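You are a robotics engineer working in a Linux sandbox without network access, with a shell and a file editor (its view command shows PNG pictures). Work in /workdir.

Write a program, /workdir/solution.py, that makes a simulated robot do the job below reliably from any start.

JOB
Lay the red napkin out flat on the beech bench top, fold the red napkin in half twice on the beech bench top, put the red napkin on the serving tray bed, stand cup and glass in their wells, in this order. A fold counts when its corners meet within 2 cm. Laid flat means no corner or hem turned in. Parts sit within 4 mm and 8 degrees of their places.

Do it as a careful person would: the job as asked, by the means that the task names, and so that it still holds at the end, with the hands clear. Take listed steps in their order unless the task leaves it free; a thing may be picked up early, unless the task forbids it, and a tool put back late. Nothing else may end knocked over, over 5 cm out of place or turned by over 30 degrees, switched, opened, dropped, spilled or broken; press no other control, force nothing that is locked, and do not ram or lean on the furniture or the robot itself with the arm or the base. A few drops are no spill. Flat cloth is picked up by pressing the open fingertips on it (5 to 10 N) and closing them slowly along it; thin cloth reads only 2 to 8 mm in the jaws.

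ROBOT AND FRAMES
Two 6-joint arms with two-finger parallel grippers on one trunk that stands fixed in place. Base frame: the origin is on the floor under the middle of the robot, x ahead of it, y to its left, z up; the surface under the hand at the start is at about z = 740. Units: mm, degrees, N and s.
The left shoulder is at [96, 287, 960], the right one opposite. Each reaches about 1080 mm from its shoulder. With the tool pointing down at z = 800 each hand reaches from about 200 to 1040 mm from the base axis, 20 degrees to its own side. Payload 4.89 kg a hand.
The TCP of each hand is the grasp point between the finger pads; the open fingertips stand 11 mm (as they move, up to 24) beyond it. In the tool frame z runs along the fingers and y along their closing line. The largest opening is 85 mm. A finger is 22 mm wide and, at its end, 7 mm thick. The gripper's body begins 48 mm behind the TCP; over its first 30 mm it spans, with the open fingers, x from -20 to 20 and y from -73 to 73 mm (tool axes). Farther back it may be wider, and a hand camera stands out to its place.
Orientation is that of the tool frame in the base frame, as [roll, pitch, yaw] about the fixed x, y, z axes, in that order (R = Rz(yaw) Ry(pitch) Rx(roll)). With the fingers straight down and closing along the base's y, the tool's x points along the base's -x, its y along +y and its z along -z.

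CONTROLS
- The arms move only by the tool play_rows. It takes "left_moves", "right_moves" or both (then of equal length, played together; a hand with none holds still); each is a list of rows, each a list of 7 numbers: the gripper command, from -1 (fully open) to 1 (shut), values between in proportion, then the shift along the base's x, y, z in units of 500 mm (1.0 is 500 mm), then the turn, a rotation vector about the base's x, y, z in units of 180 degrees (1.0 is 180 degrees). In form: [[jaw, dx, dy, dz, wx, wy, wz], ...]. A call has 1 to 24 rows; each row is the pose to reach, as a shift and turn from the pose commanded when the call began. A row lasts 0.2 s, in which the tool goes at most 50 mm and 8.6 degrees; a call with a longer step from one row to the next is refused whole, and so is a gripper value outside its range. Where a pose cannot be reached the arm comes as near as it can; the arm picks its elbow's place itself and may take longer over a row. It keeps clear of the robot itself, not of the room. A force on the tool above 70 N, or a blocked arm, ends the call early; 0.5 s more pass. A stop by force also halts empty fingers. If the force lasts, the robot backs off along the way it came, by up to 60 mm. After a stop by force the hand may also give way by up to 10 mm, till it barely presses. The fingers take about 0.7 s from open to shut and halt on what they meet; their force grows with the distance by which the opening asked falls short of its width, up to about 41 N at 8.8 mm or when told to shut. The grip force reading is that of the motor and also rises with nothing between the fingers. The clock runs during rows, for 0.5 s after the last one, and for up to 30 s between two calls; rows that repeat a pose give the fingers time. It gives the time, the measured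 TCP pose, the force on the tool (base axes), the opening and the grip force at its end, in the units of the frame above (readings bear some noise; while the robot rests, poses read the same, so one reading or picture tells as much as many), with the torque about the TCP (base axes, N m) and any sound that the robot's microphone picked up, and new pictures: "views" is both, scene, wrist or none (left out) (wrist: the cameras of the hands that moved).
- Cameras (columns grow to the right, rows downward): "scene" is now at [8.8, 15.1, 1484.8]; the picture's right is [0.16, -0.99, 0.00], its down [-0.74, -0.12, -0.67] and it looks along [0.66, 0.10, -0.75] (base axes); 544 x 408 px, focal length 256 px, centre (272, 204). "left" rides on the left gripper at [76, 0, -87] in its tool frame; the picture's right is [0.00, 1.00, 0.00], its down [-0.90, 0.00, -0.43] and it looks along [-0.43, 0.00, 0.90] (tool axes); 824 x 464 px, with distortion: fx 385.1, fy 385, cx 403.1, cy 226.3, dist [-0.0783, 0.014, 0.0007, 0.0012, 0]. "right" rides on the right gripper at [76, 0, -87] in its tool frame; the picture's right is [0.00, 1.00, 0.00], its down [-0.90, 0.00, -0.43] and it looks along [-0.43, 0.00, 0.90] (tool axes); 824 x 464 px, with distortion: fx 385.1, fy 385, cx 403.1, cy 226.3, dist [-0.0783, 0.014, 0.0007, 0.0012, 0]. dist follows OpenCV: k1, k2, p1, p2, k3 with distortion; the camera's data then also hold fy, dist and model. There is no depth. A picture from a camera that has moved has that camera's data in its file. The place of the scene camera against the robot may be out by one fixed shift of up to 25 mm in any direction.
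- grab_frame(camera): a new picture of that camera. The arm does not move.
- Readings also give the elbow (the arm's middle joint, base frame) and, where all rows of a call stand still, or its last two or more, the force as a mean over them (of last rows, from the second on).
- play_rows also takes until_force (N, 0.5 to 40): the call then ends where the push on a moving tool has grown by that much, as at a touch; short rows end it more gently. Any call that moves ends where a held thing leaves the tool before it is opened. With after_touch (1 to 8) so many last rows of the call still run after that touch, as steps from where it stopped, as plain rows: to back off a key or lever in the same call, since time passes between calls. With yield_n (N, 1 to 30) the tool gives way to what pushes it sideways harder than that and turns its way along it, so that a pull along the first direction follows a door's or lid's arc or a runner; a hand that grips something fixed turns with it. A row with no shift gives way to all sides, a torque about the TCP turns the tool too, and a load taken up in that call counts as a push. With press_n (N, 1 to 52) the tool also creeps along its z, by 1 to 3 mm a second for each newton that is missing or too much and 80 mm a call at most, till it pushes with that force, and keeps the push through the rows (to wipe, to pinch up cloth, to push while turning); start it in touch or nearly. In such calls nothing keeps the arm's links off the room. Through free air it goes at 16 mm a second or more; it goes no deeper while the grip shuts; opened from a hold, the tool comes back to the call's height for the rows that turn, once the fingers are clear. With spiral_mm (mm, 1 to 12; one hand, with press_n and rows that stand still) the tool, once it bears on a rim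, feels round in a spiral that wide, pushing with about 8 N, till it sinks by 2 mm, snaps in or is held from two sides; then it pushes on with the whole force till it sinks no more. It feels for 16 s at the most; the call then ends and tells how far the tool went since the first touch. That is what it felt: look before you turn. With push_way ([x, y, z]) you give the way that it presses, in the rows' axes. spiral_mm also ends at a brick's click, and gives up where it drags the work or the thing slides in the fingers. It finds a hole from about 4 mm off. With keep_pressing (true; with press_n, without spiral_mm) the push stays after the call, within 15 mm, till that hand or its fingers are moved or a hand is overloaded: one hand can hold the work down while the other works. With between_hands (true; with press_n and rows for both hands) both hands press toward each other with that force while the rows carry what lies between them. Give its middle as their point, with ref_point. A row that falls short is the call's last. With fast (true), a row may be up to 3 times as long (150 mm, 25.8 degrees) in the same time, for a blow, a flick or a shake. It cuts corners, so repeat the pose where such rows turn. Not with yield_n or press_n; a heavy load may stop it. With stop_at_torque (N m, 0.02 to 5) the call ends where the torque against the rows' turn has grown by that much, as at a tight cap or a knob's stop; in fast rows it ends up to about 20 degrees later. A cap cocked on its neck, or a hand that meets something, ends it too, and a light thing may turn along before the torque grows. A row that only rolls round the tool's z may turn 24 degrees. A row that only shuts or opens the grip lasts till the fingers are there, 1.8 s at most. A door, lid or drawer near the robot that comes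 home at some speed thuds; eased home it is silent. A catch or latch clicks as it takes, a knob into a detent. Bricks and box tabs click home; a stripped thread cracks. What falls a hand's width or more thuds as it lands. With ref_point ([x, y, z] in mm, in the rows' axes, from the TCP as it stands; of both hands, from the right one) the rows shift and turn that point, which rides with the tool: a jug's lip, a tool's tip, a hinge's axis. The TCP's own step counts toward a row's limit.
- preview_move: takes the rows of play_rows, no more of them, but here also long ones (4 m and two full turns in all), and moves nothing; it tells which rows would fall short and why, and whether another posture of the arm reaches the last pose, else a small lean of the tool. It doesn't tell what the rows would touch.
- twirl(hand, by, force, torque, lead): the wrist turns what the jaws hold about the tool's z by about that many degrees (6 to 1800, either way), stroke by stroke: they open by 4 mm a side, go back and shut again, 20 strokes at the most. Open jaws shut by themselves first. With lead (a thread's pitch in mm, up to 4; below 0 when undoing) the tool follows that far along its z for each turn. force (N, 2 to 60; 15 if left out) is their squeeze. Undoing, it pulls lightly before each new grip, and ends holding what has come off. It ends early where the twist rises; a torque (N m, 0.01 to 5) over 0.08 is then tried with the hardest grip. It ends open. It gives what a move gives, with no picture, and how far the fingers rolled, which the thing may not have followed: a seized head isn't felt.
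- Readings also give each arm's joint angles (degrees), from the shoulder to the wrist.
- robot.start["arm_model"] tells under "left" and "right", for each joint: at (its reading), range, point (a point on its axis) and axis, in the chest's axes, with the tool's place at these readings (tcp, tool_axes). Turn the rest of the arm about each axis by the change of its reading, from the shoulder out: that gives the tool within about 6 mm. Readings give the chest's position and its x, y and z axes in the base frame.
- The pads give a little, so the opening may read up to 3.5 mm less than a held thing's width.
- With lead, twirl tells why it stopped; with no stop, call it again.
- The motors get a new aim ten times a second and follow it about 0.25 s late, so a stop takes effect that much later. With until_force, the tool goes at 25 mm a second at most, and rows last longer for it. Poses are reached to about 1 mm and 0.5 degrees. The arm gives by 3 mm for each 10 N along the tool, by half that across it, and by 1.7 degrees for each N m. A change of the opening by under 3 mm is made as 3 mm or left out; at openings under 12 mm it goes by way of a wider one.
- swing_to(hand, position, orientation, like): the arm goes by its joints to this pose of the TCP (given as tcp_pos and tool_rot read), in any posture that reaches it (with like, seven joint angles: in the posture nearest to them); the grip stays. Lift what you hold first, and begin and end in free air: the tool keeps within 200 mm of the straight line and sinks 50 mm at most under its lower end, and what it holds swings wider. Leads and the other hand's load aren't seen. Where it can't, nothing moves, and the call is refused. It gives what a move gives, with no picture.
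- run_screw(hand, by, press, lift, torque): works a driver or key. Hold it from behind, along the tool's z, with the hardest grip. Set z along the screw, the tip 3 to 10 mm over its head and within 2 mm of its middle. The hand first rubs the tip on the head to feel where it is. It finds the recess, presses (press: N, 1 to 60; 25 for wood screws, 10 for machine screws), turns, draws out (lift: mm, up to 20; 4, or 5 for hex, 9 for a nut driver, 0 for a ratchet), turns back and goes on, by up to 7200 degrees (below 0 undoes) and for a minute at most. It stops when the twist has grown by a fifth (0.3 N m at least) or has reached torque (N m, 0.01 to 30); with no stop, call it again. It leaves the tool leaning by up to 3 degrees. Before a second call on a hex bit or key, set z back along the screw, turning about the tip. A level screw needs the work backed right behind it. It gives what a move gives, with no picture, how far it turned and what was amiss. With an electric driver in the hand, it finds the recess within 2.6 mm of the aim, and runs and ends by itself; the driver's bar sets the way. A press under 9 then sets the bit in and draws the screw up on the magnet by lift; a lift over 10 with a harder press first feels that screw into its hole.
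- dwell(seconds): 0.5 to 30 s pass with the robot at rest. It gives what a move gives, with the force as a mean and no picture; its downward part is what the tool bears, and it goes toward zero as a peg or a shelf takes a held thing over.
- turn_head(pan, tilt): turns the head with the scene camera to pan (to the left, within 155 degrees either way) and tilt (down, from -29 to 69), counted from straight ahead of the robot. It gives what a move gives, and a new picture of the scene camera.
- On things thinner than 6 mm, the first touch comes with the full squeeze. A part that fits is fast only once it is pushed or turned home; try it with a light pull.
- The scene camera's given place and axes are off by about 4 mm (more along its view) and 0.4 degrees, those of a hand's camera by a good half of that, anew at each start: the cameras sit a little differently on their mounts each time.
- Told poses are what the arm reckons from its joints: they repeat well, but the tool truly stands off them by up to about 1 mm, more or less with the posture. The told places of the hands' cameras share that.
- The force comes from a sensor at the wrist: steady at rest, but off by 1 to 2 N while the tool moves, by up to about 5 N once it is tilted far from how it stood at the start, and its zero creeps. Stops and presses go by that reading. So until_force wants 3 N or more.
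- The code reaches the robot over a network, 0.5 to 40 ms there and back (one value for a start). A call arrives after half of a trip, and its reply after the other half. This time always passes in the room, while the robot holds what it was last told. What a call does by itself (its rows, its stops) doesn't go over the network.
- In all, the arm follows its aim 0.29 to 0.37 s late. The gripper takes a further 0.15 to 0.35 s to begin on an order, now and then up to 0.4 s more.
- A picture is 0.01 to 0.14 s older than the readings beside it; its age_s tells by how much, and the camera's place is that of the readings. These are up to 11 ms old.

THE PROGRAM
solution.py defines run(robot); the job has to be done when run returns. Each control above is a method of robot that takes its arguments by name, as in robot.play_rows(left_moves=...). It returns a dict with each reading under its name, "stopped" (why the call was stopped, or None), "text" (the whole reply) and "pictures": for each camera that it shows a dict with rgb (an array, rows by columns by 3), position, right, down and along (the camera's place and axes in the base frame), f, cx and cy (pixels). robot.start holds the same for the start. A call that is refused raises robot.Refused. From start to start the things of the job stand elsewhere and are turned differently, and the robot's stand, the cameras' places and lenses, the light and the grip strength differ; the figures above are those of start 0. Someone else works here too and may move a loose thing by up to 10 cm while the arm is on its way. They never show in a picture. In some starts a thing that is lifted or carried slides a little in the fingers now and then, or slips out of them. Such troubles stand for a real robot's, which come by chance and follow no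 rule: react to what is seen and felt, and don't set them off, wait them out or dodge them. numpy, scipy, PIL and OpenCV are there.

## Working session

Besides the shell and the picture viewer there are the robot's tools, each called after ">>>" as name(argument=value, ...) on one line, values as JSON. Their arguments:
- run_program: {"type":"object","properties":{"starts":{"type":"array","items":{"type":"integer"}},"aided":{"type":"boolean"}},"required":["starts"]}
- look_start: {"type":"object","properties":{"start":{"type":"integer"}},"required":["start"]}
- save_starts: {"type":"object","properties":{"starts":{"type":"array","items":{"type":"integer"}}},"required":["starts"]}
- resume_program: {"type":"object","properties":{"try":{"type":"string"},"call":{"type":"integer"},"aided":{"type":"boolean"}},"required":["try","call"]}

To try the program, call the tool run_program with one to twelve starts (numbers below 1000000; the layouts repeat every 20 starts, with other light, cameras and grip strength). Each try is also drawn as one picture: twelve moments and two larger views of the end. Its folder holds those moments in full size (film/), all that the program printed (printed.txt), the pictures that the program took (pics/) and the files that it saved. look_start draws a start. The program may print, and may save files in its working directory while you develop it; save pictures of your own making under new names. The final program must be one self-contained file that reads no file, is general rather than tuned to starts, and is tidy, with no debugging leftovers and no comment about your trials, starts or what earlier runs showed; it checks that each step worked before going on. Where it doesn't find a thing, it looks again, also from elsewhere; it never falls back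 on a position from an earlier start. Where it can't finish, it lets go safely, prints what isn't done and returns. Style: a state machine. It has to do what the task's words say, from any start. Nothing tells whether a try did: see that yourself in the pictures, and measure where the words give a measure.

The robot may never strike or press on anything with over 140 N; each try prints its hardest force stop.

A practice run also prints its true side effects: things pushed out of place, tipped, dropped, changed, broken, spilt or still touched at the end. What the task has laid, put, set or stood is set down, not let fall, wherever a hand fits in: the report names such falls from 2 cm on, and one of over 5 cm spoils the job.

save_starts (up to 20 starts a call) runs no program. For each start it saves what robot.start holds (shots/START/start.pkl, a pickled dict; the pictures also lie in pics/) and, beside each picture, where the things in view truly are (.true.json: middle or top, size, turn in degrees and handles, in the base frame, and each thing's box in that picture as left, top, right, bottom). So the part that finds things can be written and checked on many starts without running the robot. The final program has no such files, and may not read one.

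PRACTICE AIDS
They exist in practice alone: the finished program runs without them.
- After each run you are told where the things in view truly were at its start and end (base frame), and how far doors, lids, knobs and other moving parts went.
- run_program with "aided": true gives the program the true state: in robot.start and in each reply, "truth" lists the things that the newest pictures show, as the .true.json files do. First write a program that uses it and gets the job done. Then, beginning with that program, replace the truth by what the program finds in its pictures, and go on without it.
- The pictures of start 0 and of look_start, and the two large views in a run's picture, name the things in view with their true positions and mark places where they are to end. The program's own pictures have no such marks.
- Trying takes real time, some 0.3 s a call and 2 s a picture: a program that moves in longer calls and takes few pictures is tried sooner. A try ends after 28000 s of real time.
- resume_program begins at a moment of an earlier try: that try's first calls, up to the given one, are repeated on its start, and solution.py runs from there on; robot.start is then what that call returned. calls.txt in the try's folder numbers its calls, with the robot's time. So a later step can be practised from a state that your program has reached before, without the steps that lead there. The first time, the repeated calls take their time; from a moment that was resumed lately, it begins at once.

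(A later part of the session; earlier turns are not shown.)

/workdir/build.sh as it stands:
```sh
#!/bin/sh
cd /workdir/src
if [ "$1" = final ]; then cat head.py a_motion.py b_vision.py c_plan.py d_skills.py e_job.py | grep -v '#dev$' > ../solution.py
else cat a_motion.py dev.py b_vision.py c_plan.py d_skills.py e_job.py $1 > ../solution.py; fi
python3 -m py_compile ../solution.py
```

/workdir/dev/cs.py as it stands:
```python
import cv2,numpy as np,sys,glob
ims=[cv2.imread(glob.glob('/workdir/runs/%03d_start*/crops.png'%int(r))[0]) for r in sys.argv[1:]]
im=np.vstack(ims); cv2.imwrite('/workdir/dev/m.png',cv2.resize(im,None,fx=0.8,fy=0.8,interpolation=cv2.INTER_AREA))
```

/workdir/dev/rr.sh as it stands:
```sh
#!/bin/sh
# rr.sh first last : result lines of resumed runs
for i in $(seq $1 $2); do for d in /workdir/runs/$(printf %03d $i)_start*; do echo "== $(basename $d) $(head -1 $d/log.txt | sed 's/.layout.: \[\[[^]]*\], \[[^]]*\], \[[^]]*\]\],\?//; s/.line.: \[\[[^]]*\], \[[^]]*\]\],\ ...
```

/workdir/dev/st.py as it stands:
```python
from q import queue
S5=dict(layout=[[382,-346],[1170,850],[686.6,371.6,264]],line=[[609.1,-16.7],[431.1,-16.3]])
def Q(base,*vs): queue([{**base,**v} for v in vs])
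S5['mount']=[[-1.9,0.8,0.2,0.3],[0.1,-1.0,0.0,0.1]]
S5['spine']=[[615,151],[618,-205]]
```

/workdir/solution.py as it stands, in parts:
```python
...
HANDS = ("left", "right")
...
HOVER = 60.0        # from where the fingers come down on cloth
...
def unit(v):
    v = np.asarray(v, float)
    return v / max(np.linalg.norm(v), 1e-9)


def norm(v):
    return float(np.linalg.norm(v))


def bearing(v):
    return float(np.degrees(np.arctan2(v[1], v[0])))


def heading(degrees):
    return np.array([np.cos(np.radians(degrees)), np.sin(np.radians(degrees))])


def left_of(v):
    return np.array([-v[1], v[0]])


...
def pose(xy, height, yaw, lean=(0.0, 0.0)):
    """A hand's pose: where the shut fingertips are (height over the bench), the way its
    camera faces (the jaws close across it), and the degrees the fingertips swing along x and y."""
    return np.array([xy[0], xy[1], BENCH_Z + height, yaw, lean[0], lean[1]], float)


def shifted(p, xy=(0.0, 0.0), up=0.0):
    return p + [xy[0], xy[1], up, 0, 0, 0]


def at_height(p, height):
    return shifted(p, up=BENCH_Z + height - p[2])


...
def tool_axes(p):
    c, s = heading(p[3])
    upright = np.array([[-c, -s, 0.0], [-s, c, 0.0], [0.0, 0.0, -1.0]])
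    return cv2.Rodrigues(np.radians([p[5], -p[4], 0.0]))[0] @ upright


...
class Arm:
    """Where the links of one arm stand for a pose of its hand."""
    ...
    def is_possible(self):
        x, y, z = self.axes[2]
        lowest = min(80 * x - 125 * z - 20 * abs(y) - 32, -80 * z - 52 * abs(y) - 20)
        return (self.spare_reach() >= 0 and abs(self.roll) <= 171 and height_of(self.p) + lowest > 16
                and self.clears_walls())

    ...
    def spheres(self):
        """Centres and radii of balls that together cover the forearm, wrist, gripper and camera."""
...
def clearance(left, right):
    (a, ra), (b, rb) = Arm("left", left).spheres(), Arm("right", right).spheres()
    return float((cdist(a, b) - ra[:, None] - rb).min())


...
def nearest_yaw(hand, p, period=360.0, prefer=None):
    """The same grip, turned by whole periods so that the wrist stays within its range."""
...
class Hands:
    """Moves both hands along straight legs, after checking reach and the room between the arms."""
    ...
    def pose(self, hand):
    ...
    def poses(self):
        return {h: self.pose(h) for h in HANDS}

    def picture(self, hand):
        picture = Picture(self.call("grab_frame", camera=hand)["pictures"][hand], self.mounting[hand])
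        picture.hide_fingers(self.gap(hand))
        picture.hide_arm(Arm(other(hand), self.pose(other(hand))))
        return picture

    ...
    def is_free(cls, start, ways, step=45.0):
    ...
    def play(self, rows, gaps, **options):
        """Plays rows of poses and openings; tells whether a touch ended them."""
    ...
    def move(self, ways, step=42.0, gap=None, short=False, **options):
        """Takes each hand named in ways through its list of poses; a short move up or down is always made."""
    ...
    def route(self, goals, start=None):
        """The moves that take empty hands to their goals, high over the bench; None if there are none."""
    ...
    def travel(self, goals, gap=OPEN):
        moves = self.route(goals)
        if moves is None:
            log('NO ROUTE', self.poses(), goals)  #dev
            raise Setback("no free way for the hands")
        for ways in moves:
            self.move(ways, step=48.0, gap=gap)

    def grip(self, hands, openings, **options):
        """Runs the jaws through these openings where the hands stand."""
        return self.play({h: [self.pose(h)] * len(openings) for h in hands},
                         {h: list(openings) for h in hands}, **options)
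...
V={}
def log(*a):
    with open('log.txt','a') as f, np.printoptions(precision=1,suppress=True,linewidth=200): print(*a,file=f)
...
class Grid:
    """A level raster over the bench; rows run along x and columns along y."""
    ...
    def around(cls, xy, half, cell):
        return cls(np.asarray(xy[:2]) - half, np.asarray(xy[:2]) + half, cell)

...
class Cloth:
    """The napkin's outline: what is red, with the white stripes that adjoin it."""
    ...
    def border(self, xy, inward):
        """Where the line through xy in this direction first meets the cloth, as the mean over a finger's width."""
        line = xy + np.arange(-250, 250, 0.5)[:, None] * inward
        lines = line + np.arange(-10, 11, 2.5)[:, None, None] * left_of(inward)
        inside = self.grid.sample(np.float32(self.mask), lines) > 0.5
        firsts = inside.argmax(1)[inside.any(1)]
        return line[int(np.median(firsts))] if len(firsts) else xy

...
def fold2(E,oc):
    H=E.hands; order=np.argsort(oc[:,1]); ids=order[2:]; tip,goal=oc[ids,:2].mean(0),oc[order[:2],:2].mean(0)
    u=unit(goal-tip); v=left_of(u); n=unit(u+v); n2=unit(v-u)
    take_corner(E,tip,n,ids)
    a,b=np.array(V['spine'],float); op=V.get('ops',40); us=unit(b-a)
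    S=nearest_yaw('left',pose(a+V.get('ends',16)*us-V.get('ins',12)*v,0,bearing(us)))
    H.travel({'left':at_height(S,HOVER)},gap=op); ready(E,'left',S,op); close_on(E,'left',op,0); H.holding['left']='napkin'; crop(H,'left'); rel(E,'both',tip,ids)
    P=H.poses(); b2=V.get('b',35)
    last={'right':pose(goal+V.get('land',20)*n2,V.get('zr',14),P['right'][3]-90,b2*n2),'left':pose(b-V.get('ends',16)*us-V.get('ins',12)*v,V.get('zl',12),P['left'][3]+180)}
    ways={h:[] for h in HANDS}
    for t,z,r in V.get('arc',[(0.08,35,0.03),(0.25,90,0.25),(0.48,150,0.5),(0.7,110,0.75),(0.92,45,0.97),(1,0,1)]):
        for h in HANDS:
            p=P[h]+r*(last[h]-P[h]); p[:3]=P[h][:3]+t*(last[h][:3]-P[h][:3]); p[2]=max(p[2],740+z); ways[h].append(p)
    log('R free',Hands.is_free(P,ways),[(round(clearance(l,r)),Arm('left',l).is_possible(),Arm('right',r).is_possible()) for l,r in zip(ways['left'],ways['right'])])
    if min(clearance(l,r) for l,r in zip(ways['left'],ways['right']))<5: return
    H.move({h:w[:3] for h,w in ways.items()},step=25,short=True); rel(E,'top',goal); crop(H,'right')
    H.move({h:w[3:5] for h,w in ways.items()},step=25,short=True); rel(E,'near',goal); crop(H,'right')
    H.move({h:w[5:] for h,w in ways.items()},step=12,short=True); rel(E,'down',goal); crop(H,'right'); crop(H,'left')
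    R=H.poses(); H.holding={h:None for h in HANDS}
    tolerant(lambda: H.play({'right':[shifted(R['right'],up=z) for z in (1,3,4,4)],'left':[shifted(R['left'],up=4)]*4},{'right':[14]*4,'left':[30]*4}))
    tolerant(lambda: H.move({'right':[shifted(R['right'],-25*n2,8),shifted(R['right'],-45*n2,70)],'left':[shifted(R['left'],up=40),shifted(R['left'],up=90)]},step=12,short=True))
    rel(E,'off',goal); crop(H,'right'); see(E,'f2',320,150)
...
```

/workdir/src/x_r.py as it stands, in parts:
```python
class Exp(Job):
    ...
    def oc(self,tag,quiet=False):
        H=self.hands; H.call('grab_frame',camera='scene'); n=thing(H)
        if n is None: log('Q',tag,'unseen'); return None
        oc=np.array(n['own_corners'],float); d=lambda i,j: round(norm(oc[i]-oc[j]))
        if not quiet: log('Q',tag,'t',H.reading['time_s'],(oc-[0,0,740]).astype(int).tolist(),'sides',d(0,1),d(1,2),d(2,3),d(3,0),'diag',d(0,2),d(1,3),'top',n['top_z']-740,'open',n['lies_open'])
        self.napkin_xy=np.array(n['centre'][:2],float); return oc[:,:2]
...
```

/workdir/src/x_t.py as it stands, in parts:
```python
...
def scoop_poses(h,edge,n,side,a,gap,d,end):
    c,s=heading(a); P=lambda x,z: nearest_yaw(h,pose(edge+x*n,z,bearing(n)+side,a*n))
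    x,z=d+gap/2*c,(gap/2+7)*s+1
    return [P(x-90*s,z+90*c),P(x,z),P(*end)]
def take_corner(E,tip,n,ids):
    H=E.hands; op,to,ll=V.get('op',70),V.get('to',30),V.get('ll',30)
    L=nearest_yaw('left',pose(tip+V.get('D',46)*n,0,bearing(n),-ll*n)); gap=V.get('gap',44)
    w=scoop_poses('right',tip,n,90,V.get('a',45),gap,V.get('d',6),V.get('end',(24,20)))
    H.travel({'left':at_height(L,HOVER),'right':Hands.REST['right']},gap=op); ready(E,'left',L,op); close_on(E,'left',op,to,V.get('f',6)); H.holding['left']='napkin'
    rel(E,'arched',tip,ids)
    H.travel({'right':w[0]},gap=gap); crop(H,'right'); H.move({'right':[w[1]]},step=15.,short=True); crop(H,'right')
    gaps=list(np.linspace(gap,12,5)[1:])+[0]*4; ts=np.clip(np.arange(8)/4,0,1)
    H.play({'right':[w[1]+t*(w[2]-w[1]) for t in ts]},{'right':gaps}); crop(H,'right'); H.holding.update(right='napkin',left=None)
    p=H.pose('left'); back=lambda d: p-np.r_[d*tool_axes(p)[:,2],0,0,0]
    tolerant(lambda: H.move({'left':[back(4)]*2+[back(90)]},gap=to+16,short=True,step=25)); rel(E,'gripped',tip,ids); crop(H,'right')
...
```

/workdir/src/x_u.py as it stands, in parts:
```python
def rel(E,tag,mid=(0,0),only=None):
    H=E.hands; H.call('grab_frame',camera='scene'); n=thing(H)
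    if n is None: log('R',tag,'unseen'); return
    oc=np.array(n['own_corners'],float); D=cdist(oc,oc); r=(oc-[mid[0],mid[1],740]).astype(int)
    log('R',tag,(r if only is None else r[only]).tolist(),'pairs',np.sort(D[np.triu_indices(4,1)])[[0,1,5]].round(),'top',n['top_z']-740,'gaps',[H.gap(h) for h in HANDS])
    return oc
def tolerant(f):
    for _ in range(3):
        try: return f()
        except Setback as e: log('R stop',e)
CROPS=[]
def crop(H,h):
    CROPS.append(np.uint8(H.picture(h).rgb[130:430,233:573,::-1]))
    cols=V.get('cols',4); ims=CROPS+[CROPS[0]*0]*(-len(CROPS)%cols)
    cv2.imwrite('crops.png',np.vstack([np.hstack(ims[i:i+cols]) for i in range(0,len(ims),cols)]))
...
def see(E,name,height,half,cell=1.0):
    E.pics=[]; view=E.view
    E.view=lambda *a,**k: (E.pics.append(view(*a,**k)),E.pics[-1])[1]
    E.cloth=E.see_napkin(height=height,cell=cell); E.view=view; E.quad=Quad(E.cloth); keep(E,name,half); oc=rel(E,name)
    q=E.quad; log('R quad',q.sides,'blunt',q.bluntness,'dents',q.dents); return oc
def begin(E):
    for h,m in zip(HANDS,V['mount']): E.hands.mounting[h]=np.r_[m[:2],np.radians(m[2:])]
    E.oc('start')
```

View /workdir/dev/m.png

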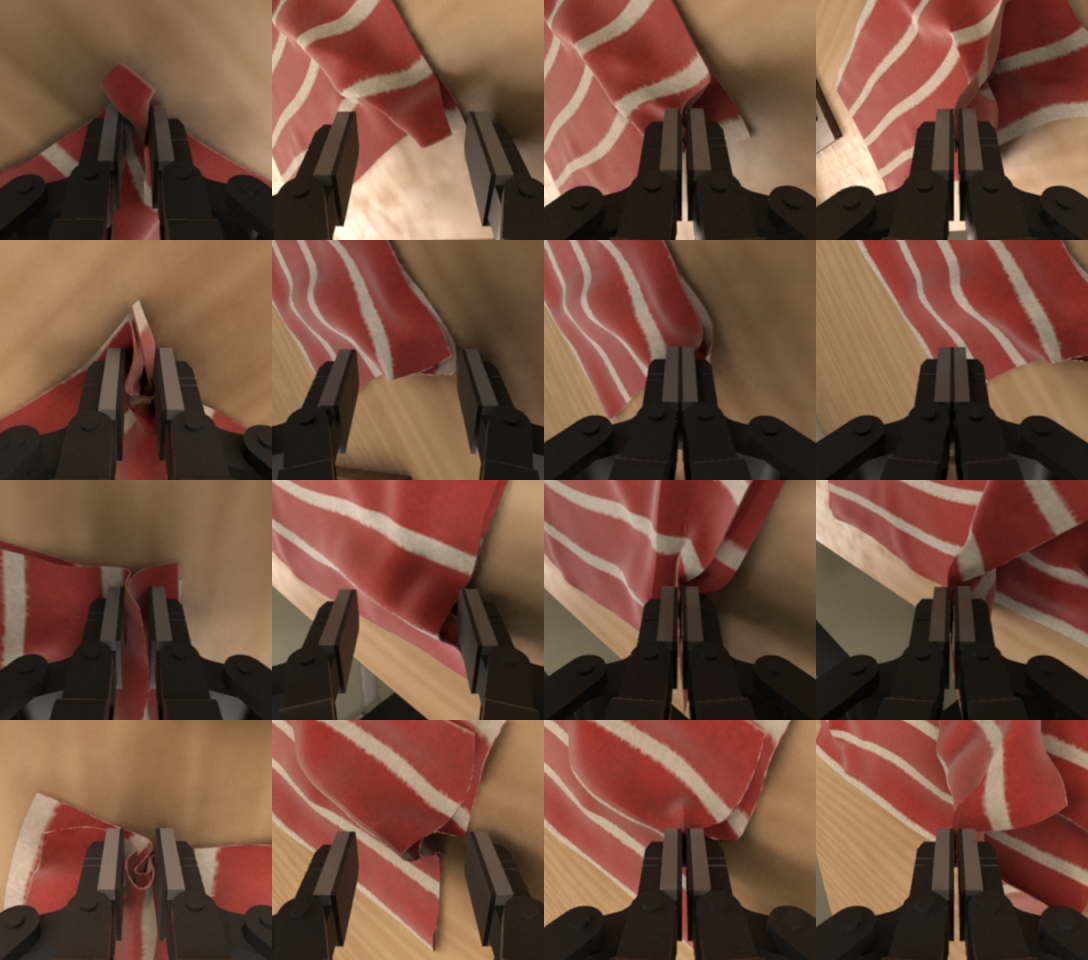

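```bash
cd /workdir; python3 - <<'EOF'
s=open('src/x_t.py').read()
s=s.replace("H.travel({'left':at_height(L,HOVER),'right':Hands.REST['right']},gap=op);","H.travel({'left':at_height(L,HOVER),'right':shifted(w[0],-40*n,40)},gap=op);")
s=s.replace("H.travel({'right':w[0]},gap=gap); crop","H.move({'right':[w[0]]},gap=gap,short=True); crop")
open('src/x_t.py','w').write(s)
EOF
./build.sh "x_r.py x_u.py x_t.py"; cat > dev/t12.py <<'EOF'
import sys; sys.path.insert(0,'/workdir')
from solution import *
np.set_printoptions(precision=0,suppress=True)
tip=np.array([438.5,161]); n=unit([1,-1])
for ll in (25,30,35):
  L=nearest_yaw('left',pose(tip+46*n,0,bearing(n),-ll*n)); w=scoop_poses('right',tip,n,90,45,44,6,(24,20)); R=shifted(w[0],-40*n,40)
  H=Hands.__new__(Hands); H.holding={h:None for h in HANDS}
  print(ll,[(round(clearance(at_height(L,z),p)),Arm('right',p).is_possible()) for z in (0,60,120) for p in [R]+w], H.route({'left':at_height(L,HOVER),'right':R},Hands.REST) is not None)
  for p in w:
    (a,ra),(b,rb)=Arm('left',L).spheres(),Arm('right',p).spheres(); D=cdist(a,b)-ra[:,None]-rb; print(np.unravel_index(D.argmin(),D.shape),D.min())
EOF
python3 dev/t12.py
```

```text
25 [(10, True), (13, True), (-16, True), (-16, True), (27, True), (23, True), (-30, True), (-31, True), (55, True), (10, True), (-25, True), (-24, True)] True
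(np.int64(19), np.int64(14)) 12.89683239248798
(np.int64(19), np.int64(14)) -16.34197508216309
(np.int64(19), np.int64(14)) -15.964512420710534
30 [(12, True), (34, True), (-2, True), (-3, True), (32, True), (45, True), (-25, True), (-26, True), (59, True), (21, True), (-19, True), (-19, True)] True
(np.int64(10), np.int64(14)) 34.46414829979834
(np.int64(36), np.int64(29)) -1.9679967747948268
(np.int64(37), np.int64(29)) -2.659113676392856
35 [(17, True), (37, True), (8, True), (7, True), (35, True), (61, True), (-17, True), (-18, True), (63, True), (33, True), (-12, True), (-12, True)] True
(np.int64(10), np.int64(14)) 37.209224285680705
(np.int64(37), np.int64(29)) 7.709344503787136
(np.int64(37), np.int64(29)) 6.6217135064768655
```

```bash
cd /workdir; sed -i "s/'right':shifted(w\[0\],-40\*n,40)}/'right':w[0]}/; s/V.get('ll',30)/V.get('ll',32)/" src/x_t.py; ./build.sh "x_r.py x_u.py x_t.py"; cd dev; python3 -c "
from st import *
Q(S5, dict())"
```

```text
(no output)
```

>>> resume_program(try="072_start5", call=127, aided=true)

```text
start 5: the program ran to its end; ended at 329 s after 40 calls; force stops 0; side effects: none; picture: runs/090_start5/film.png
truly, at the start (base frame, mm): red napkin middle [772.0, -211.0, 748.0], its own corners [[718.0, -84.0, 741.0], [820.0, -265.0, 754.0], [783.0, -164.0, 754.0], [899.0, -204.0, 749.0]], 36% lying open; beech bench top top [780.0, 250.0, 740.0], turned 90.0 degrees; serving tray bed top [693.0, 411.0, 746.0], turned 174.0 degrees; serving tray middle [689.0, 369.0, 747.0], turned 174.0 degrees; orange demitasse cup middle [476.0, -78.0, 767.0], turned -5.0 degrees; small water glass middle [536.0, -266.0, 778.0], turned 125.0 degrees; almond cookie box middle [485.0, -420.0, 759.0], turned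 -3.0 degrees; sugar cube box middle [608.0, -470.0, 755.0], turned -87.0 degrees; shipping label middle [725.0, -475.0, 815.0], turned -90.0 degrees; ground coffee pack middle [485.0, -515.0, 760.0], turned 2.0 degrees
truly, at the end (base frame, mm): red napkin middle [510.0, -92.0, 746.0], its own corners [[442.0, -182.0, 768.0], [435.0, -175.0, 747.0], [433.0, -189.0, 741.0], [431.0, -180.0, 741.0]], 27% lying open; beech bench top top [780.0, 250.0, 740.0], turned 90.0 degrees; serving tray bed top [693.0, 411.0, 746.0], turned 174.0 degrees; serving tray middle [689.0, 369.0, 747.0], turned 174.0 degrees; orange demitasse cup middle [433.0, 457.0, 767.0], turned 34.0 degrees; small water glass middle [441.0, 614.0, 778.0], turned -174.0 degrees; almond cookie box middle [485.0, -420.0, 759.0], turned -3.0 degrees; sugar cube box middle [608.0, -470.0, 755.0], turned -87.0 degrees; ground coffee pack middle [485.0, -515.0, 760.0], turned 2.0 degrees; shipping label middle [725.0, -475.0, 815.0], turned -90.0 degrees; label feeder middle [755.0, -475.0, 777.0], turned -90.0 degrees
```

```bash
cd /workdir; dev/rr.sh 90 90; rm dev/m.png; python3 dev/cs.py 90
```

```text
== 090_start5 {  'mount': [[-1.9, 0.8, 0.2, 0.3], [0.1, -1.0, 0.0, 0.1]], 'spine': [[615, 151], [618, -205]]}
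R f1 [[439, 165, 1], [438, 157, 3], [439, -197, 1], [438, -189, 1]] pairs [  8.   8. 362.] top 16.0 gaps [30.0, 85.2]
R arched [[3, -18, 31], [14, 1, 19]] pairs [  8.  25. 345.] top 31.0 gaps [30.0, 69.9]
R gripped [[7, -22, 22], [23, -4, 24]] pairs [  8.  24. 341.] top 29.0 gaps [45.9, 2.1]
R both [[7, -22, 22], [23, -4, 24]] pairs [  8.  24. 341.] top 28.0 gaps [0.0, 2.1]
R free True [(31, True, True), (62, True, True), (51, True, True), (62, True, True), (59, True, True), (57, True, True)]
R top [[24, 183, 163], [4, 183, 149], [-6, 10, 1], [-7, 18, 1]] pairs [  8.  24. 239.] top 163.0 gaps [0.0, 2.1]
R near [[22, 27, 52], [5, 47, 48], [-6, 10, 1], [-7, 18, 1]] pairs [ 8. 27. 61.] top 52.0 gaps [0.0, 2.1]
R down [[21, 2, 20], [4, 22, 17], [-6, 4, 1], [-7, 13, 1]] pairs [ 9. 22. 36.] top 34.0 gaps [0.0, 2.1]
R off [[3, 11, 28], [-3, 18, 7], [-5, 4, 1], [-7, 13, 1]] pairs [ 9.  9. 29.] top 33.0 gaps [30.0, 14.1]
R f2 [[442, -182, 28], [435, -175, 7], [433, -189, 1], [431, -180, 1]] pairs [ 9.  9. 29.] top 33.0 gaps [85.2, 85.2]
R quad [182.6 169.7 179.3 191.2] blunt [4.8 2.2 3.3 5.2] dents [4.  5.5 6.7 5.8]
```

View /workdir/dev/m.png

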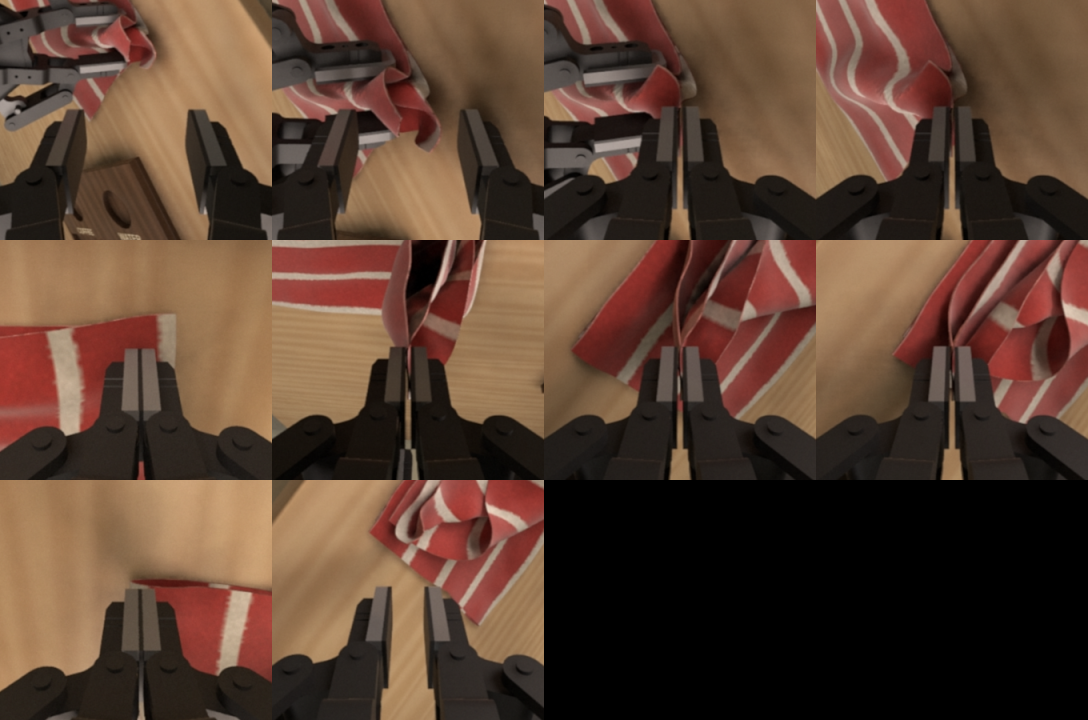

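View /workdir/runs/090_start5/f2.png

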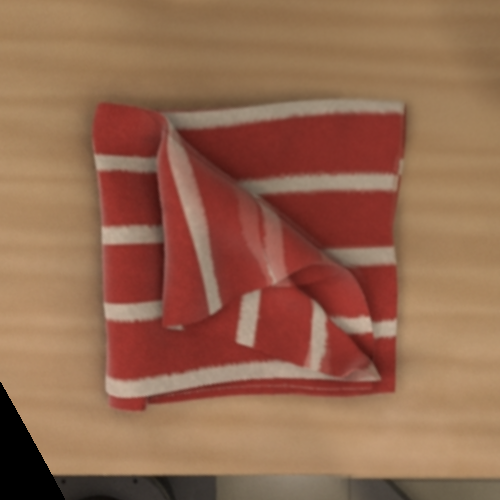

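```bash
cd /workdir; cat > src/x_t.py <<'EOF'
def ready(E,h,p,op):
    H=E.hands; H.move({h:[at_height(p,5+0.19*norm(p[4:])-13*(op/85)**2.4)]},step=25.,short=True)
def close_on(E,h,op,to,f=6):
    gaps=[op]*5+list(np.linspace(op,max(to,12),int((op-max(to,12))/7)+2)[1:])+[to]*(2 if to else 6); E.hands.grip([h],gaps,press_n=f)
def scoop_poses(h,edge,n,side,a,gap,d,end):
    c,s=heading(a); P=lambda x,z: nearest_yaw(h,pose(edge+x*n,z,bearing(n)+side,a*n))
    x,z=d+gap/2*c,(gap/2+7)*s+1
    return [P(x-90*s,z+90*c),P(x,z),P(*end)]
def take_edge(E,tip,u,v,ids):
    H=E.hands; op,to,ll=V.get('op',60),V.get('to',32),V.get('ll',32); edge=tip+(V.get('side',8)+op/2)*v
    L=nearest_yaw('left',pose(edge+V.get('D',40)*u,0,bearing(u),-ll*u)); gap=V.get('gap',44)
    w=scoop_poses('right',edge,u,V.get('cam',-90),V.get('a',45),gap,V.get('d',6),V.get('end',(24,20)))
    H.travel({'left':at_height(L,HOVER),'right':w[0]},gap=op); ready(E,'left',L,op); close_on(E,'left',op,to,V.get('f',6)); H.holding['left']='napkin'
    rel(E,'arched',tip,ids); crop(H,'left')
    H.move({'right':[w[1]]},step=15.,gap=gap,short=True); crop(H,'right')
    gaps=list(np.linspace(gap,12,5)[1:])+[0]*4; ts=np.clip(np.arange(8)/4,0,1)
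    H.play({'right':[w[1]+t*(w[2]-w[1]) for t in ts]},{'right':gaps}); crop(H,'right'); H.holding.update(right='napkin',left=None)
    p=H.pose('left'); back=lambda d: p-np.r_[d*tool_axes(p)[:,2],0,0,0]
    tolerant(lambda: H.move({'left':[back(4)]*2+[back(90)]},gap=to+16,short=True,step=25)); rel(E,'gripped',tip,ids); crop(H,'right')
def fold2(E,oc):
    H=E.hands; order=np.argsort(oc[:,1]); ids=order[:2]; tip,goal=oc[ids,:2].mean(0),oc[order[2:],:2].mean(0)
    u=unit(goal-tip); v=-left_of(u)
    take_edge(E,tip,u,v,ids)
    b,a=np.array(V['spine'],float); op=V.get('ops',40); ends,ins=V.get('ends',18),V.get('ins',12)
    S=nearest_yaw('left',pose(a+ends*u-ins*v,0,bearing(-u)))
    H.travel({'left':at_height(S,100)},gap=85); c=Cloth([H.picture('left')],E.layout.bench,Grid.around(a,70,1.),4)
    a2=a+u*((c.border(a-35*v,u)-a)@u)+v*((c.border(a+30*u,-v)-a)@v); log('R spine moved',a2-a)
    S=nearest_yaw('left',pose(a2+ends*u-ins*v,0,bearing(-u),V.get('tilt',-5)*v))
    H.move({'left':[at_height(S,40)]},gap=op); ready(E,'left',S,op); crop(H,'left'); close_on(E,'left',op,0); H.holding['left']='napkin'; crop(H,'left'); now=rel(E,'both',tip,ids)
    goal=now[order[2:],:2].mean(0); P=H.poses(); b2=V.get('b',30); aside=V.get('side',8)+V.get('op',60)/2
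    last={'right':pose(goal-V.get('land',20)*u+aside*v,V.get('zr',14),P['right'][3],-b2*u+V.get('bx',15)*v),'left':pose(b-ends*u-ins*v,V.get('zl',12),P['left'][3]+V.get('yaw',-180))}
    ways={h:[] for h in HANDS}
    for t,z,r in V.get('arc',[(0.08,35,0.03),(0.25,90,0.25),(0.48,150,0.5),(0.7,110,0.75),(0.92,45,0.97),(1,0,1)]):
        for h in HANDS:
            p=P[h]+r*(last[h]-P[h]); p[:3]=P[h][:3]+t*(last[h][:3]-P[h][:3]); p[2]=max(p[2],740+z); ways[h].append(p)
    log('R free',Hands.is_free(P,ways),[(round(clearance(l,r)),Arm('left',l).is_possible(),Arm('right',r).is_possible()) for l,r in zip(ways['left'],ways['right'])])
    if min(clearance(l,r) for l,r in zip(ways['left'],ways['right']))<5: return
    H.move({h:w[:3] for h,w in ways.items()},step=25,short=True); rel(E,'top',goal)
    H.move({h:w[3:5] for h,w in ways.items()},step=25,short=True); rel(E,'near',goal); crop(H,'right')
    H.move({h:w[5:] for h,w in ways.items()},step=12,short=True); rel(E,'down',goal); crop(H,'right'); crop(H,'left')
    R=H.poses(); H.holding={h:None for h in HANDS}
    tolerant(lambda: H.play({'right':[shifted(R['right'],up=z) for z in (1,3,4,4)],'left':[shifted(R['left'],up=4)]*4},{'right':[14]*4,'left':[30]*4}))
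    tolerant(lambda: H.move({'right':[shifted(R['right'],25*u,8),shifted(R['right'],45*u,70)],'left':[shifted(R['left'],up=40),shifted(R['left'],up=90)]},step=12,short=True))
    rel(E,'off',goal); crop(H,'right'); see(E,'f2',320,150); CROPS.append(cv2.resize(cv2.imread('f2.png'),(340,340))[20:320]); crop(H,'left')
def experiment(E,H):
    begin(E); fold2(E,rel(E,'f1'))
EOF
./build.sh "x_r.py x_u.py x_t.py"; cat > dev/t12.py <<'EOF'
import sys; sys.path.insert(0,'/workdir')
from solution import *
np.set_printoptions(precision=0,suppress=True)
v,u=np.eye(2)
for x in (439,500):
  tip=np.array([x,-193.]); goal=np.array([x,161.]); edge=tip+38*v
  L=nearest_yaw('left',pose(edge+40*u,0,90,-32*u))
  for cam in (90,-90):
    w=scoop_poses('right',edge,u,cam,45,44,6,(24,20))
    print(x,cam,Arm('left',L).is_possible(),[(round(clearance(at_height(L,z),p)),Arm('right',p).is_possible()) for z in (0,60) for p in w],w[0][3])
    for yaw0 in (-90,90):
      S=nearest_yaw('left',pose(tip+165*v+18*u,0,yaw0)); 
      for b2,bx in ((30,0),(30,15),(20,20)):
        last={'right':pose(goal-20*u+38*v,14,w[2][3],-b2*u+bx*v),'left':pose(goal+165*v-18*u,12,S[3]-180)}; P={'right':w[2],'left':S}; out=[]
        for t,z,r in [(0,0,0),(0.25,90,0.25),(0.48,150,0.5),(0.7,110,0.75),(0.92,45,0.97),(1,0,1)]:
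            q={}
            for h in HANDS:
                p=P[h]+r*(last[h]-P[h]); p[:3]=P[h][:3]+t*(last[h][:3]-P[h][:3]); p[2]=max(p[2],740+z); q[h]=p
            out.append((round(clearance(**q)),int(Arm('left',q['left']).is_possible()),int(Arm('right',q['right']).is_possible())))
        print('   ',yaw0,b2,bx,out)
EOF
python3 dev/t12.py
```

```text
439 90 True [(37, True), (-2, True), (-3, True), (51, True), (11, True), (10, True)] -180.0
    -90 30 0 [(7, 1, 1), (-18, 1, 0), (-27, 1, 0), (-75, 0, 0), (-50, 0, 0), (-65, 0, 0)]
    -90 30 15 [(7, 1, 1), (-10, 1, 0), (-10, 1, 0), (-24, 0, 0), (-11, 0, 0), (-26, 0, 0)]
    -90 20 20 [(7, 1, 1), (-5, 1, 0), (-5, 1, 0), (-2, 0, 0), (18, 0, 0), (22, 0, 0)]
    90 30 0 [(-34, 1, 1), (-42, 1, 0), (-28, 1, 0), (-75, 1, 0), (-50, 1, 0), (-65, 1, 0)]
    90 30 15 [(-34, 1, 1), (-47, 1, 0), (-41, 1, 0), (-56, 1, 0), (-12, 1, 0), (-26, 1, 0)]
    90 20 20 [(-34, 1, 1), (-51, 1, 0), (-43, 1, 0), (-41, 1, 0), (3, 1, 0), (11, 1, 0)]
439 -90 True [(37, True), (-2, True), (-3, True), (51, True), (11, True), (10, True)] 0.0
    -90 30 0 [(33, 1, 1), (46, 1, 1), (0, 1, 1), (-75, 0, 1), (-50, 0, 1), (-65, 0, 1)]
    -90 30 15 [(33, 1, 1), (51, 1, 1), (16, 1, 1), (-24, 0, 1), (-11, 0, 1), (-26, 0, 1)]
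    -90 20 20 [(33, 1, 1), (54, 1, 1), (41, 1, 1), (-2, 0, 1), (18, 0, 1), (25, 0, 1)]
    90 30 0 [(33, 1, 1), (-15, 1, 1), (-27, 1, 1), (-75, 1, 1), (-50, 1, 1), (-65, 1, 1)]
    90 30 15 [(33, 1, 1), (-9, 1, 1), (-12, 1, 1), (-24, 1, 1), (-11, 1, 1), (-26, 1, 1)]
    90 20 20 [(33, 1, 1), (-5, 1, 1), (-8, 1, 1), (-2, 1, 1), (18, 1, 1), (25, 1, 1)]
500 90 True [(37, True), (-2, True), (-3, True), (51, True), (11, True), (10, True)] -179.99999999999997
    -90 30 0 [(7, 1, 1), (-18, 1, 0), (-27, 1, 0), (-74, 0, 0), (-51, 0, 0), (-65, 0, 0)]
    -90 30 15 [(7, 1, 1), (-10, 1, 0), (-10, 1, 0), (-25, 0, 0), (-6, 0, 0), (-21, 0, 0)]
    -90 20 20 [(7, 1, 1), (-5, 1, 0), (-5, 1, 0), (-5, 0, 0), (19, 0, 0), (22, 0, 0)]
    90 30 0 [(-34, 1, 1), (-42, 1, 0), (-28, 1, 0), (-74, 1, 0), (-51, 1, 0), (-65, 1, 0)]
    90 30 15 [(-34, 1, 1), (-47, 1, 0), (-41, 1, 0), (-56, 1, 0), (-12, 1, 0), (-21, 1, 0)]
    90 20 20 [(-34, 1, 1), (-51, 1, 0), (-43, 1, 0), (-41, 1, 0), (3, 1, 0), (11, 1, 0)]
500 -90 True [(37, True), (-2, True), (-3, True), (51, True), (11, True), (10, True)] 0.0
    -90 30 0 [(33, 1, 1), (46, 1, 1), (-4, 1, 1), (-74, 0, 1), (-51, 0, 1), (-65, 0, 1)]
    -90 30 15 [(33, 1, 1), (51, 1, 1), (11, 1, 1), (-25, 0, 1), (-6, 0, 1), (-21, 0, 1)]
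    -90 20 20 [(33, 1, 1), (54, 1, 1), (36, 1, 1), (-5, 0, 1), (19, 0, 1), (25, 0, 1)]
    90 30 0 [(33, 1, 1), (-15, 1, 1), (-27, 1, 1), (-74, 1, 1), (-51, 1, 1), (-65, 1, 1)]
    90 30 15 [(33, 1, 1), (-9, 1, 1), (-12, 1, 1), (-25, 1, 1), (-6, 1, 1), (-21, 1, 1)]
    90 20 20 [(33, 1, 1), (-5, 1, 1), (-8, 1, 1), (-5, 1, 1), (19, 1, 1), (25, 1, 1)]
```

```bash
cd /workdir; python3 - <<'EOF'
s=open('src/x_t.py').read()
s=s.replace("edge=tip+(V.get('side',8)+op/2)*v\n    L=nearest_yaw('left',pose(edge+V.get('D',40)*u,0,bearing(u),-ll*u))","edge=tip+(V.get('side',8)+op/2)*u\n    L=nearest_yaw('left',pose(edge+V.get('D',40)*v,0,bearing(v),-ll*v))")
s=s.replace("scoop_poses('right',edge,u,V.get('cam',-90)","scoop_poses('right',edge,v,90")
s=s.replace("ids=order[:2]; tip,goal=oc[ids,:2].mean(0),oc[order[2:],:2].mean(0)\n    u=unit(goal-tip); v=-left_of(u)","ids=order[2:]; tip,goal=oc[ids,:2].mean(0),oc[order[:2],:2].mean(0)\n    u=unit(goal-tip); v=left_of(u)")
s=s.replace("b,a=np.array(V['spine']","a,b=np.array(V['spine']").replace("bearing(-u)","bearing(u)")
s=s.replace("goal=now[order[2:],:2].mean(0); P=H.poses(); b2=V.get('b',30)","b=b+now[order[:2],:2].mean(0)-goal; goal=now[order[:2],:2].mean(0); P=H.poses(); b2=V.get('b',40)")
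s=s.replace("pose(goal-V.get('land',20)*u+aside*v,V.get('zr',14),P['right'][3],-b2*u+V.get('bx',15)*v)","pose(goal+V.get('land',22)*v-aside*u,V.get('zr',14),P['right'][3]-180,b2*v)").replace("V.get('yaw',-180)","V.get('yaw',180)")
s=s.replace("shifted(R['right'],25*u,8),shifted(R['right'],45*u,70)","shifted(R['right'],-25*v,8),shifted(R['right'],-45*v,70)")
open('src/x_t.py','w').write(s)
EOF
./build.sh "x_r.py x_u.py x_t.py"; cd dev; python3 -c "
from st import *
Q(S5, dict())"
```

```text
(no output)
```

>>> resume_program(try="072_start5", call=127, aided=true)

```text
start 5: the program ran to its end; ended at 308 s after 23 calls; force stops 0; side effects: et napkin is still touched; picture: runs/091_start5/film.png
truly, at the start (base frame, mm): red napkin middle [772.0, -211.0, 748.0], its own corners [[718.0, -84.0, 741.0], [820.0, -265.0, 754.0], [783.0, -164.0, 754.0], [899.0, -204.0, 749.0]], 36% lying open; beech bench top top [780.0, 250.0, 740.0], turned 90.0 degrees; serving tray bed top [693.0, 411.0, 746.0], turned 174.0 degrees; serving tray middle [689.0, 369.0, 747.0], turned 174.0 degrees; orange demitasse cup middle [476.0, -78.0, 767.0], turned -5.0 degrees; small water glass middle [536.0, -266.0, 778.0], turned 125.0 degrees; almond cookie box middle [485.0, -420.0, 759.0], turned -3.0 degrees; sugar cube box middle [608.0, -470.0, 755.0], turned -87.0 degrees; shipping label middle [725.0, -475.0, 815.0], turned -90.0 degrees; ground coffee pack middle [485.0, -515.0, 760.0], turned 2.0 degrees
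truly, at the end (base frame, mm): red napkin middle [520.0, -13.0, 745.0], its own corners [[447.0, 132.0, 773.0], [465.0, 123.0, 789.0], [434.0, -184.0, 741.0], [434.0, -177.0, 741.0]], 48% lying open; serving tray bed top [693.0, 411.0, 746.0], turned 174.0 degrees; serving tray middle [689.0, 369.0, 747.0], turned 174.0 degrees
```

```bash
cd /workdir; dev/rr.sh 91 91; rm dev/m.png; python3 dev/cs.py 91
```

```text
== 091_start5 {  'mount': [[-1.9, 0.8, 0.2, 0.3], [0.1, -1.0, 0.0, 0.1]], 'spine': [[615, 151], [618, -205]]}
R f1 [[439, 165, 1], [438, 157, 3], [439, -197, 1], [438, -189, 1]] pairs [  8.   8. 362.] top 16.0 gaps [30.0, 85.2]
R arched [[2, -10, 8], [2, -2, 1]] pairs [  7.  11. 344.] top 25.0 gaps [31.2, 60.0]
R gripped [[23, -12, 28], [6, -10, 17]] pairs [  7.  20. 336.] top 28.0 gaps [48.3, 2.7]
R spine moved [-1. 11.]
R both [[23, -12, 28], [6, -11, 17]] pairs [  7.  20. 335.] top 28.0 gaps [0.0, 2.7]
R free True [(62, True, True), (83, True, True), (77, True, True), (79, True, True), (58, True, True), (59, True, True)]
SETBACK stopped: stopped in row 3 (left hand): the held thing left the tool; the commanded pose is now the measured one END
```

View /workdir/dev/m.png

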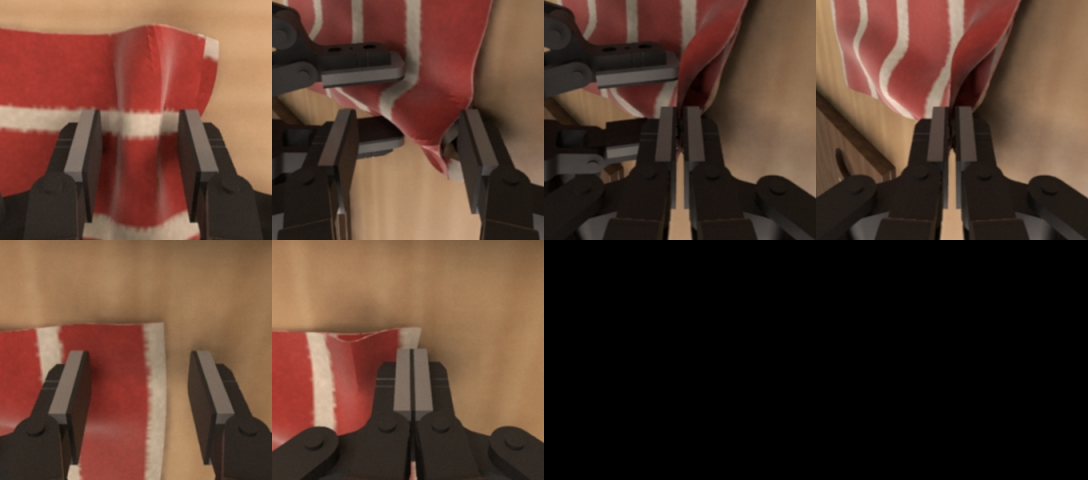

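```bash
cd /workdir; ls shots | tr '\n' ' '; cat dev/t10.py | head -60; for d in runs/051_start* runs/053_start* runs/07[12]_start*; do s=${d##*start}; echo "$((s%20)) $(grep -m1 '^layout' $d/log.txt | tr -s ' ' | cut -c8-170)"; done | sort -n -u
```

```text
0 1 10 11 12 13 14 15 16 17 18 19 2 3 4 5 6 7 8 9 # kinematic mock of relay, both folds and the tow
from t5 import *
class FQ:
    def __init__(s,c,a,b,yaw):
        s.corners=np.array([c+turned(np.array(v)*(a,b)/2.,yaw) for v in ((1,-1),(1,1),(-1,1),(-1,-1))]); s.tips=s.corners; s.centre=np.array(c,float)
        s.sides=np.array([b,a,b,a],float); s.bluntness=np.zeros(4); s.dents=np.zeros(4); s.diagonals=np.array([490.,500])
    corner=Quad.corner; along=Quad.along
    def on_side(s,k,share=0.5): return s.corner(k)+share*(s.corner(k+1)-s.corner(k))
if __name__=='__main__':
  for s in map(int,sys.argv[1:]):
    t0=time.time(); J,th=mk(s); out=[s,J.layout.bench.low,J.layout.workplace()]; H=J.hands; J.locate_tray=lambda: None
    try:
        H.travel(Hands.REST)
        J.quad=FQ(J.layout.workplace(),350,350,0); J.laid_toward=heading(0); st=J.relay(); out+=['RE',st.__name__,J.napkin_xy,round(bearing(J.laid_toward))]
        J.quad=FQ(J.napkin_xy,350,350,bearing(J.laid_toward)); st=J.first_fold(); out+=['F1',st.__name__[:5],J.napkin_xy]
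        J.quad=FQ(J.napkin_xy,172,352,0); J.second_fold(); out+=['F2',J.napkin_xy,[round(norm(p[4:])) for p in LOG[-1][2].values()]]
        J.quad=FQ(J.napkin_xy,175,175,0); J.serve_napkin(); out+=['tow']
    except Setback as e: out+=['SETBACK',e]
    print(*out,'t',round(H.reading['time_s']),'cpu',round(time.time()-t0,1),flush=True)
0 [ 486. -298.] [1274. 894.] [758. 406.] 306 [ 555. -101.5] [ 606. -232.] [ 883.2 -127. ] [686. -28.]
1 [ 286. -394.] [1070. 790.] [538. 294.] 118 [ 419.5 -236.5] [ 412. -316.] [ 688.2 -232.6] [ 596. -134.]
2 [ 434. -294.] [1226. 894.] [622. 598.] 282 [ 567.5 -129. ] [ 567.5 -235.5] [ 823.3 -112.2] [634. -4.]
3 [ 386. -346.] [1174. 842.] [658. 318.] 126 [ 450.5 -143.5] [ 534.5 -236.5] [ 791.5 -214.5] [ 596. -116.]
4 [ 438. -298.] [1226. 890.] [674. 478.] 254 [562.5 -32.5] [ 624. -196.] [ 841.1 -124.5] [638. 2.]
5 [ 382. -346.] [1170. 850.] [686. 374.] 264 [482.5 -68.5] [ 535. -266.5] [ 780. -206.1] [602. -26.]
6 [ 382. -446.] [1174. 746.] [702. 358.] 170 [ 494.5 -240.5] [ 577. -338.] [ 769.8 -305.3] [602. -6.]
7 [ 338. -298.] [1126. 894.] [554. 586.] 290 [477.5 -35.5] [ 495.5 -167.5] [ 716.7 -151.4] [598. 2.]
8 [ 282. -498.] [1066. 698.] [594. 170.] 146 [ 418.5 -268.5] [ 397.5 -366. ] [ 710.9 -341.8] [ 602. -248.]
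9 [ 334. -394.] [1126. 794.] [590. 514.] 202 [ 464.5 -175. ] [ 481. -284.5] [ 726.2 -235.3] [604. -4.]
10 [ 482. -442.] [1274. 750.] [786. 214.] 78 [ 674. -221.5] [ 578. -383.5] [ 874.1 -301.1] [ 682. -192.]
11 [ 286. -442.] [1078. 750.] [558. 234.] 170 [ 331. -203.5] [ 446.5 -353.5] [ 701. -302.9] [ 596. -142.]
12 [ 386. -502.] [1174. 690.] [734. 274.] 224 [ 471.5 -275.5] [ 542. -425.5] [ 803.3 -326.7] [ 596. -152.]
13 [ 334. -402.] [1126. 790.] [618. 366.] 234 [ 406. -144.] [ 451. -292.5] [ 722.1 -252. ] [604. -62.]
14 [ 334. -494.] [1130. 698.] [598. 266.] 154 [ 394. -266.] [ 535. -429.5] [ 744. -327.9] [ 604. -144.]
15 [ 334. -398.] [1126. 794.] [622. 314.] 332 [ 484. -230.] [ 482.5 -314. ] [ 735.8 -237.9] [604. -98.]
16 [ 434. -346.] [1226. 846.] [690. 382.] 216 [ 602. -146.5] [ 557. -263.5] [ 851.6 -188.7] [634. -36.]
17 [ 434. -350.] [1222. 842.] [766. 322.] 290 [ 558.5 -105.5] [ 629. -299.] [ 803. -152.1] [ 634. -100.]
18 [ 334. -446.] [1122. 750.] [570. 242.] 342 [ 380.5 -231.5] [ 502. -377.] [ 661.8 -293.9] [ 594. -146.]
```

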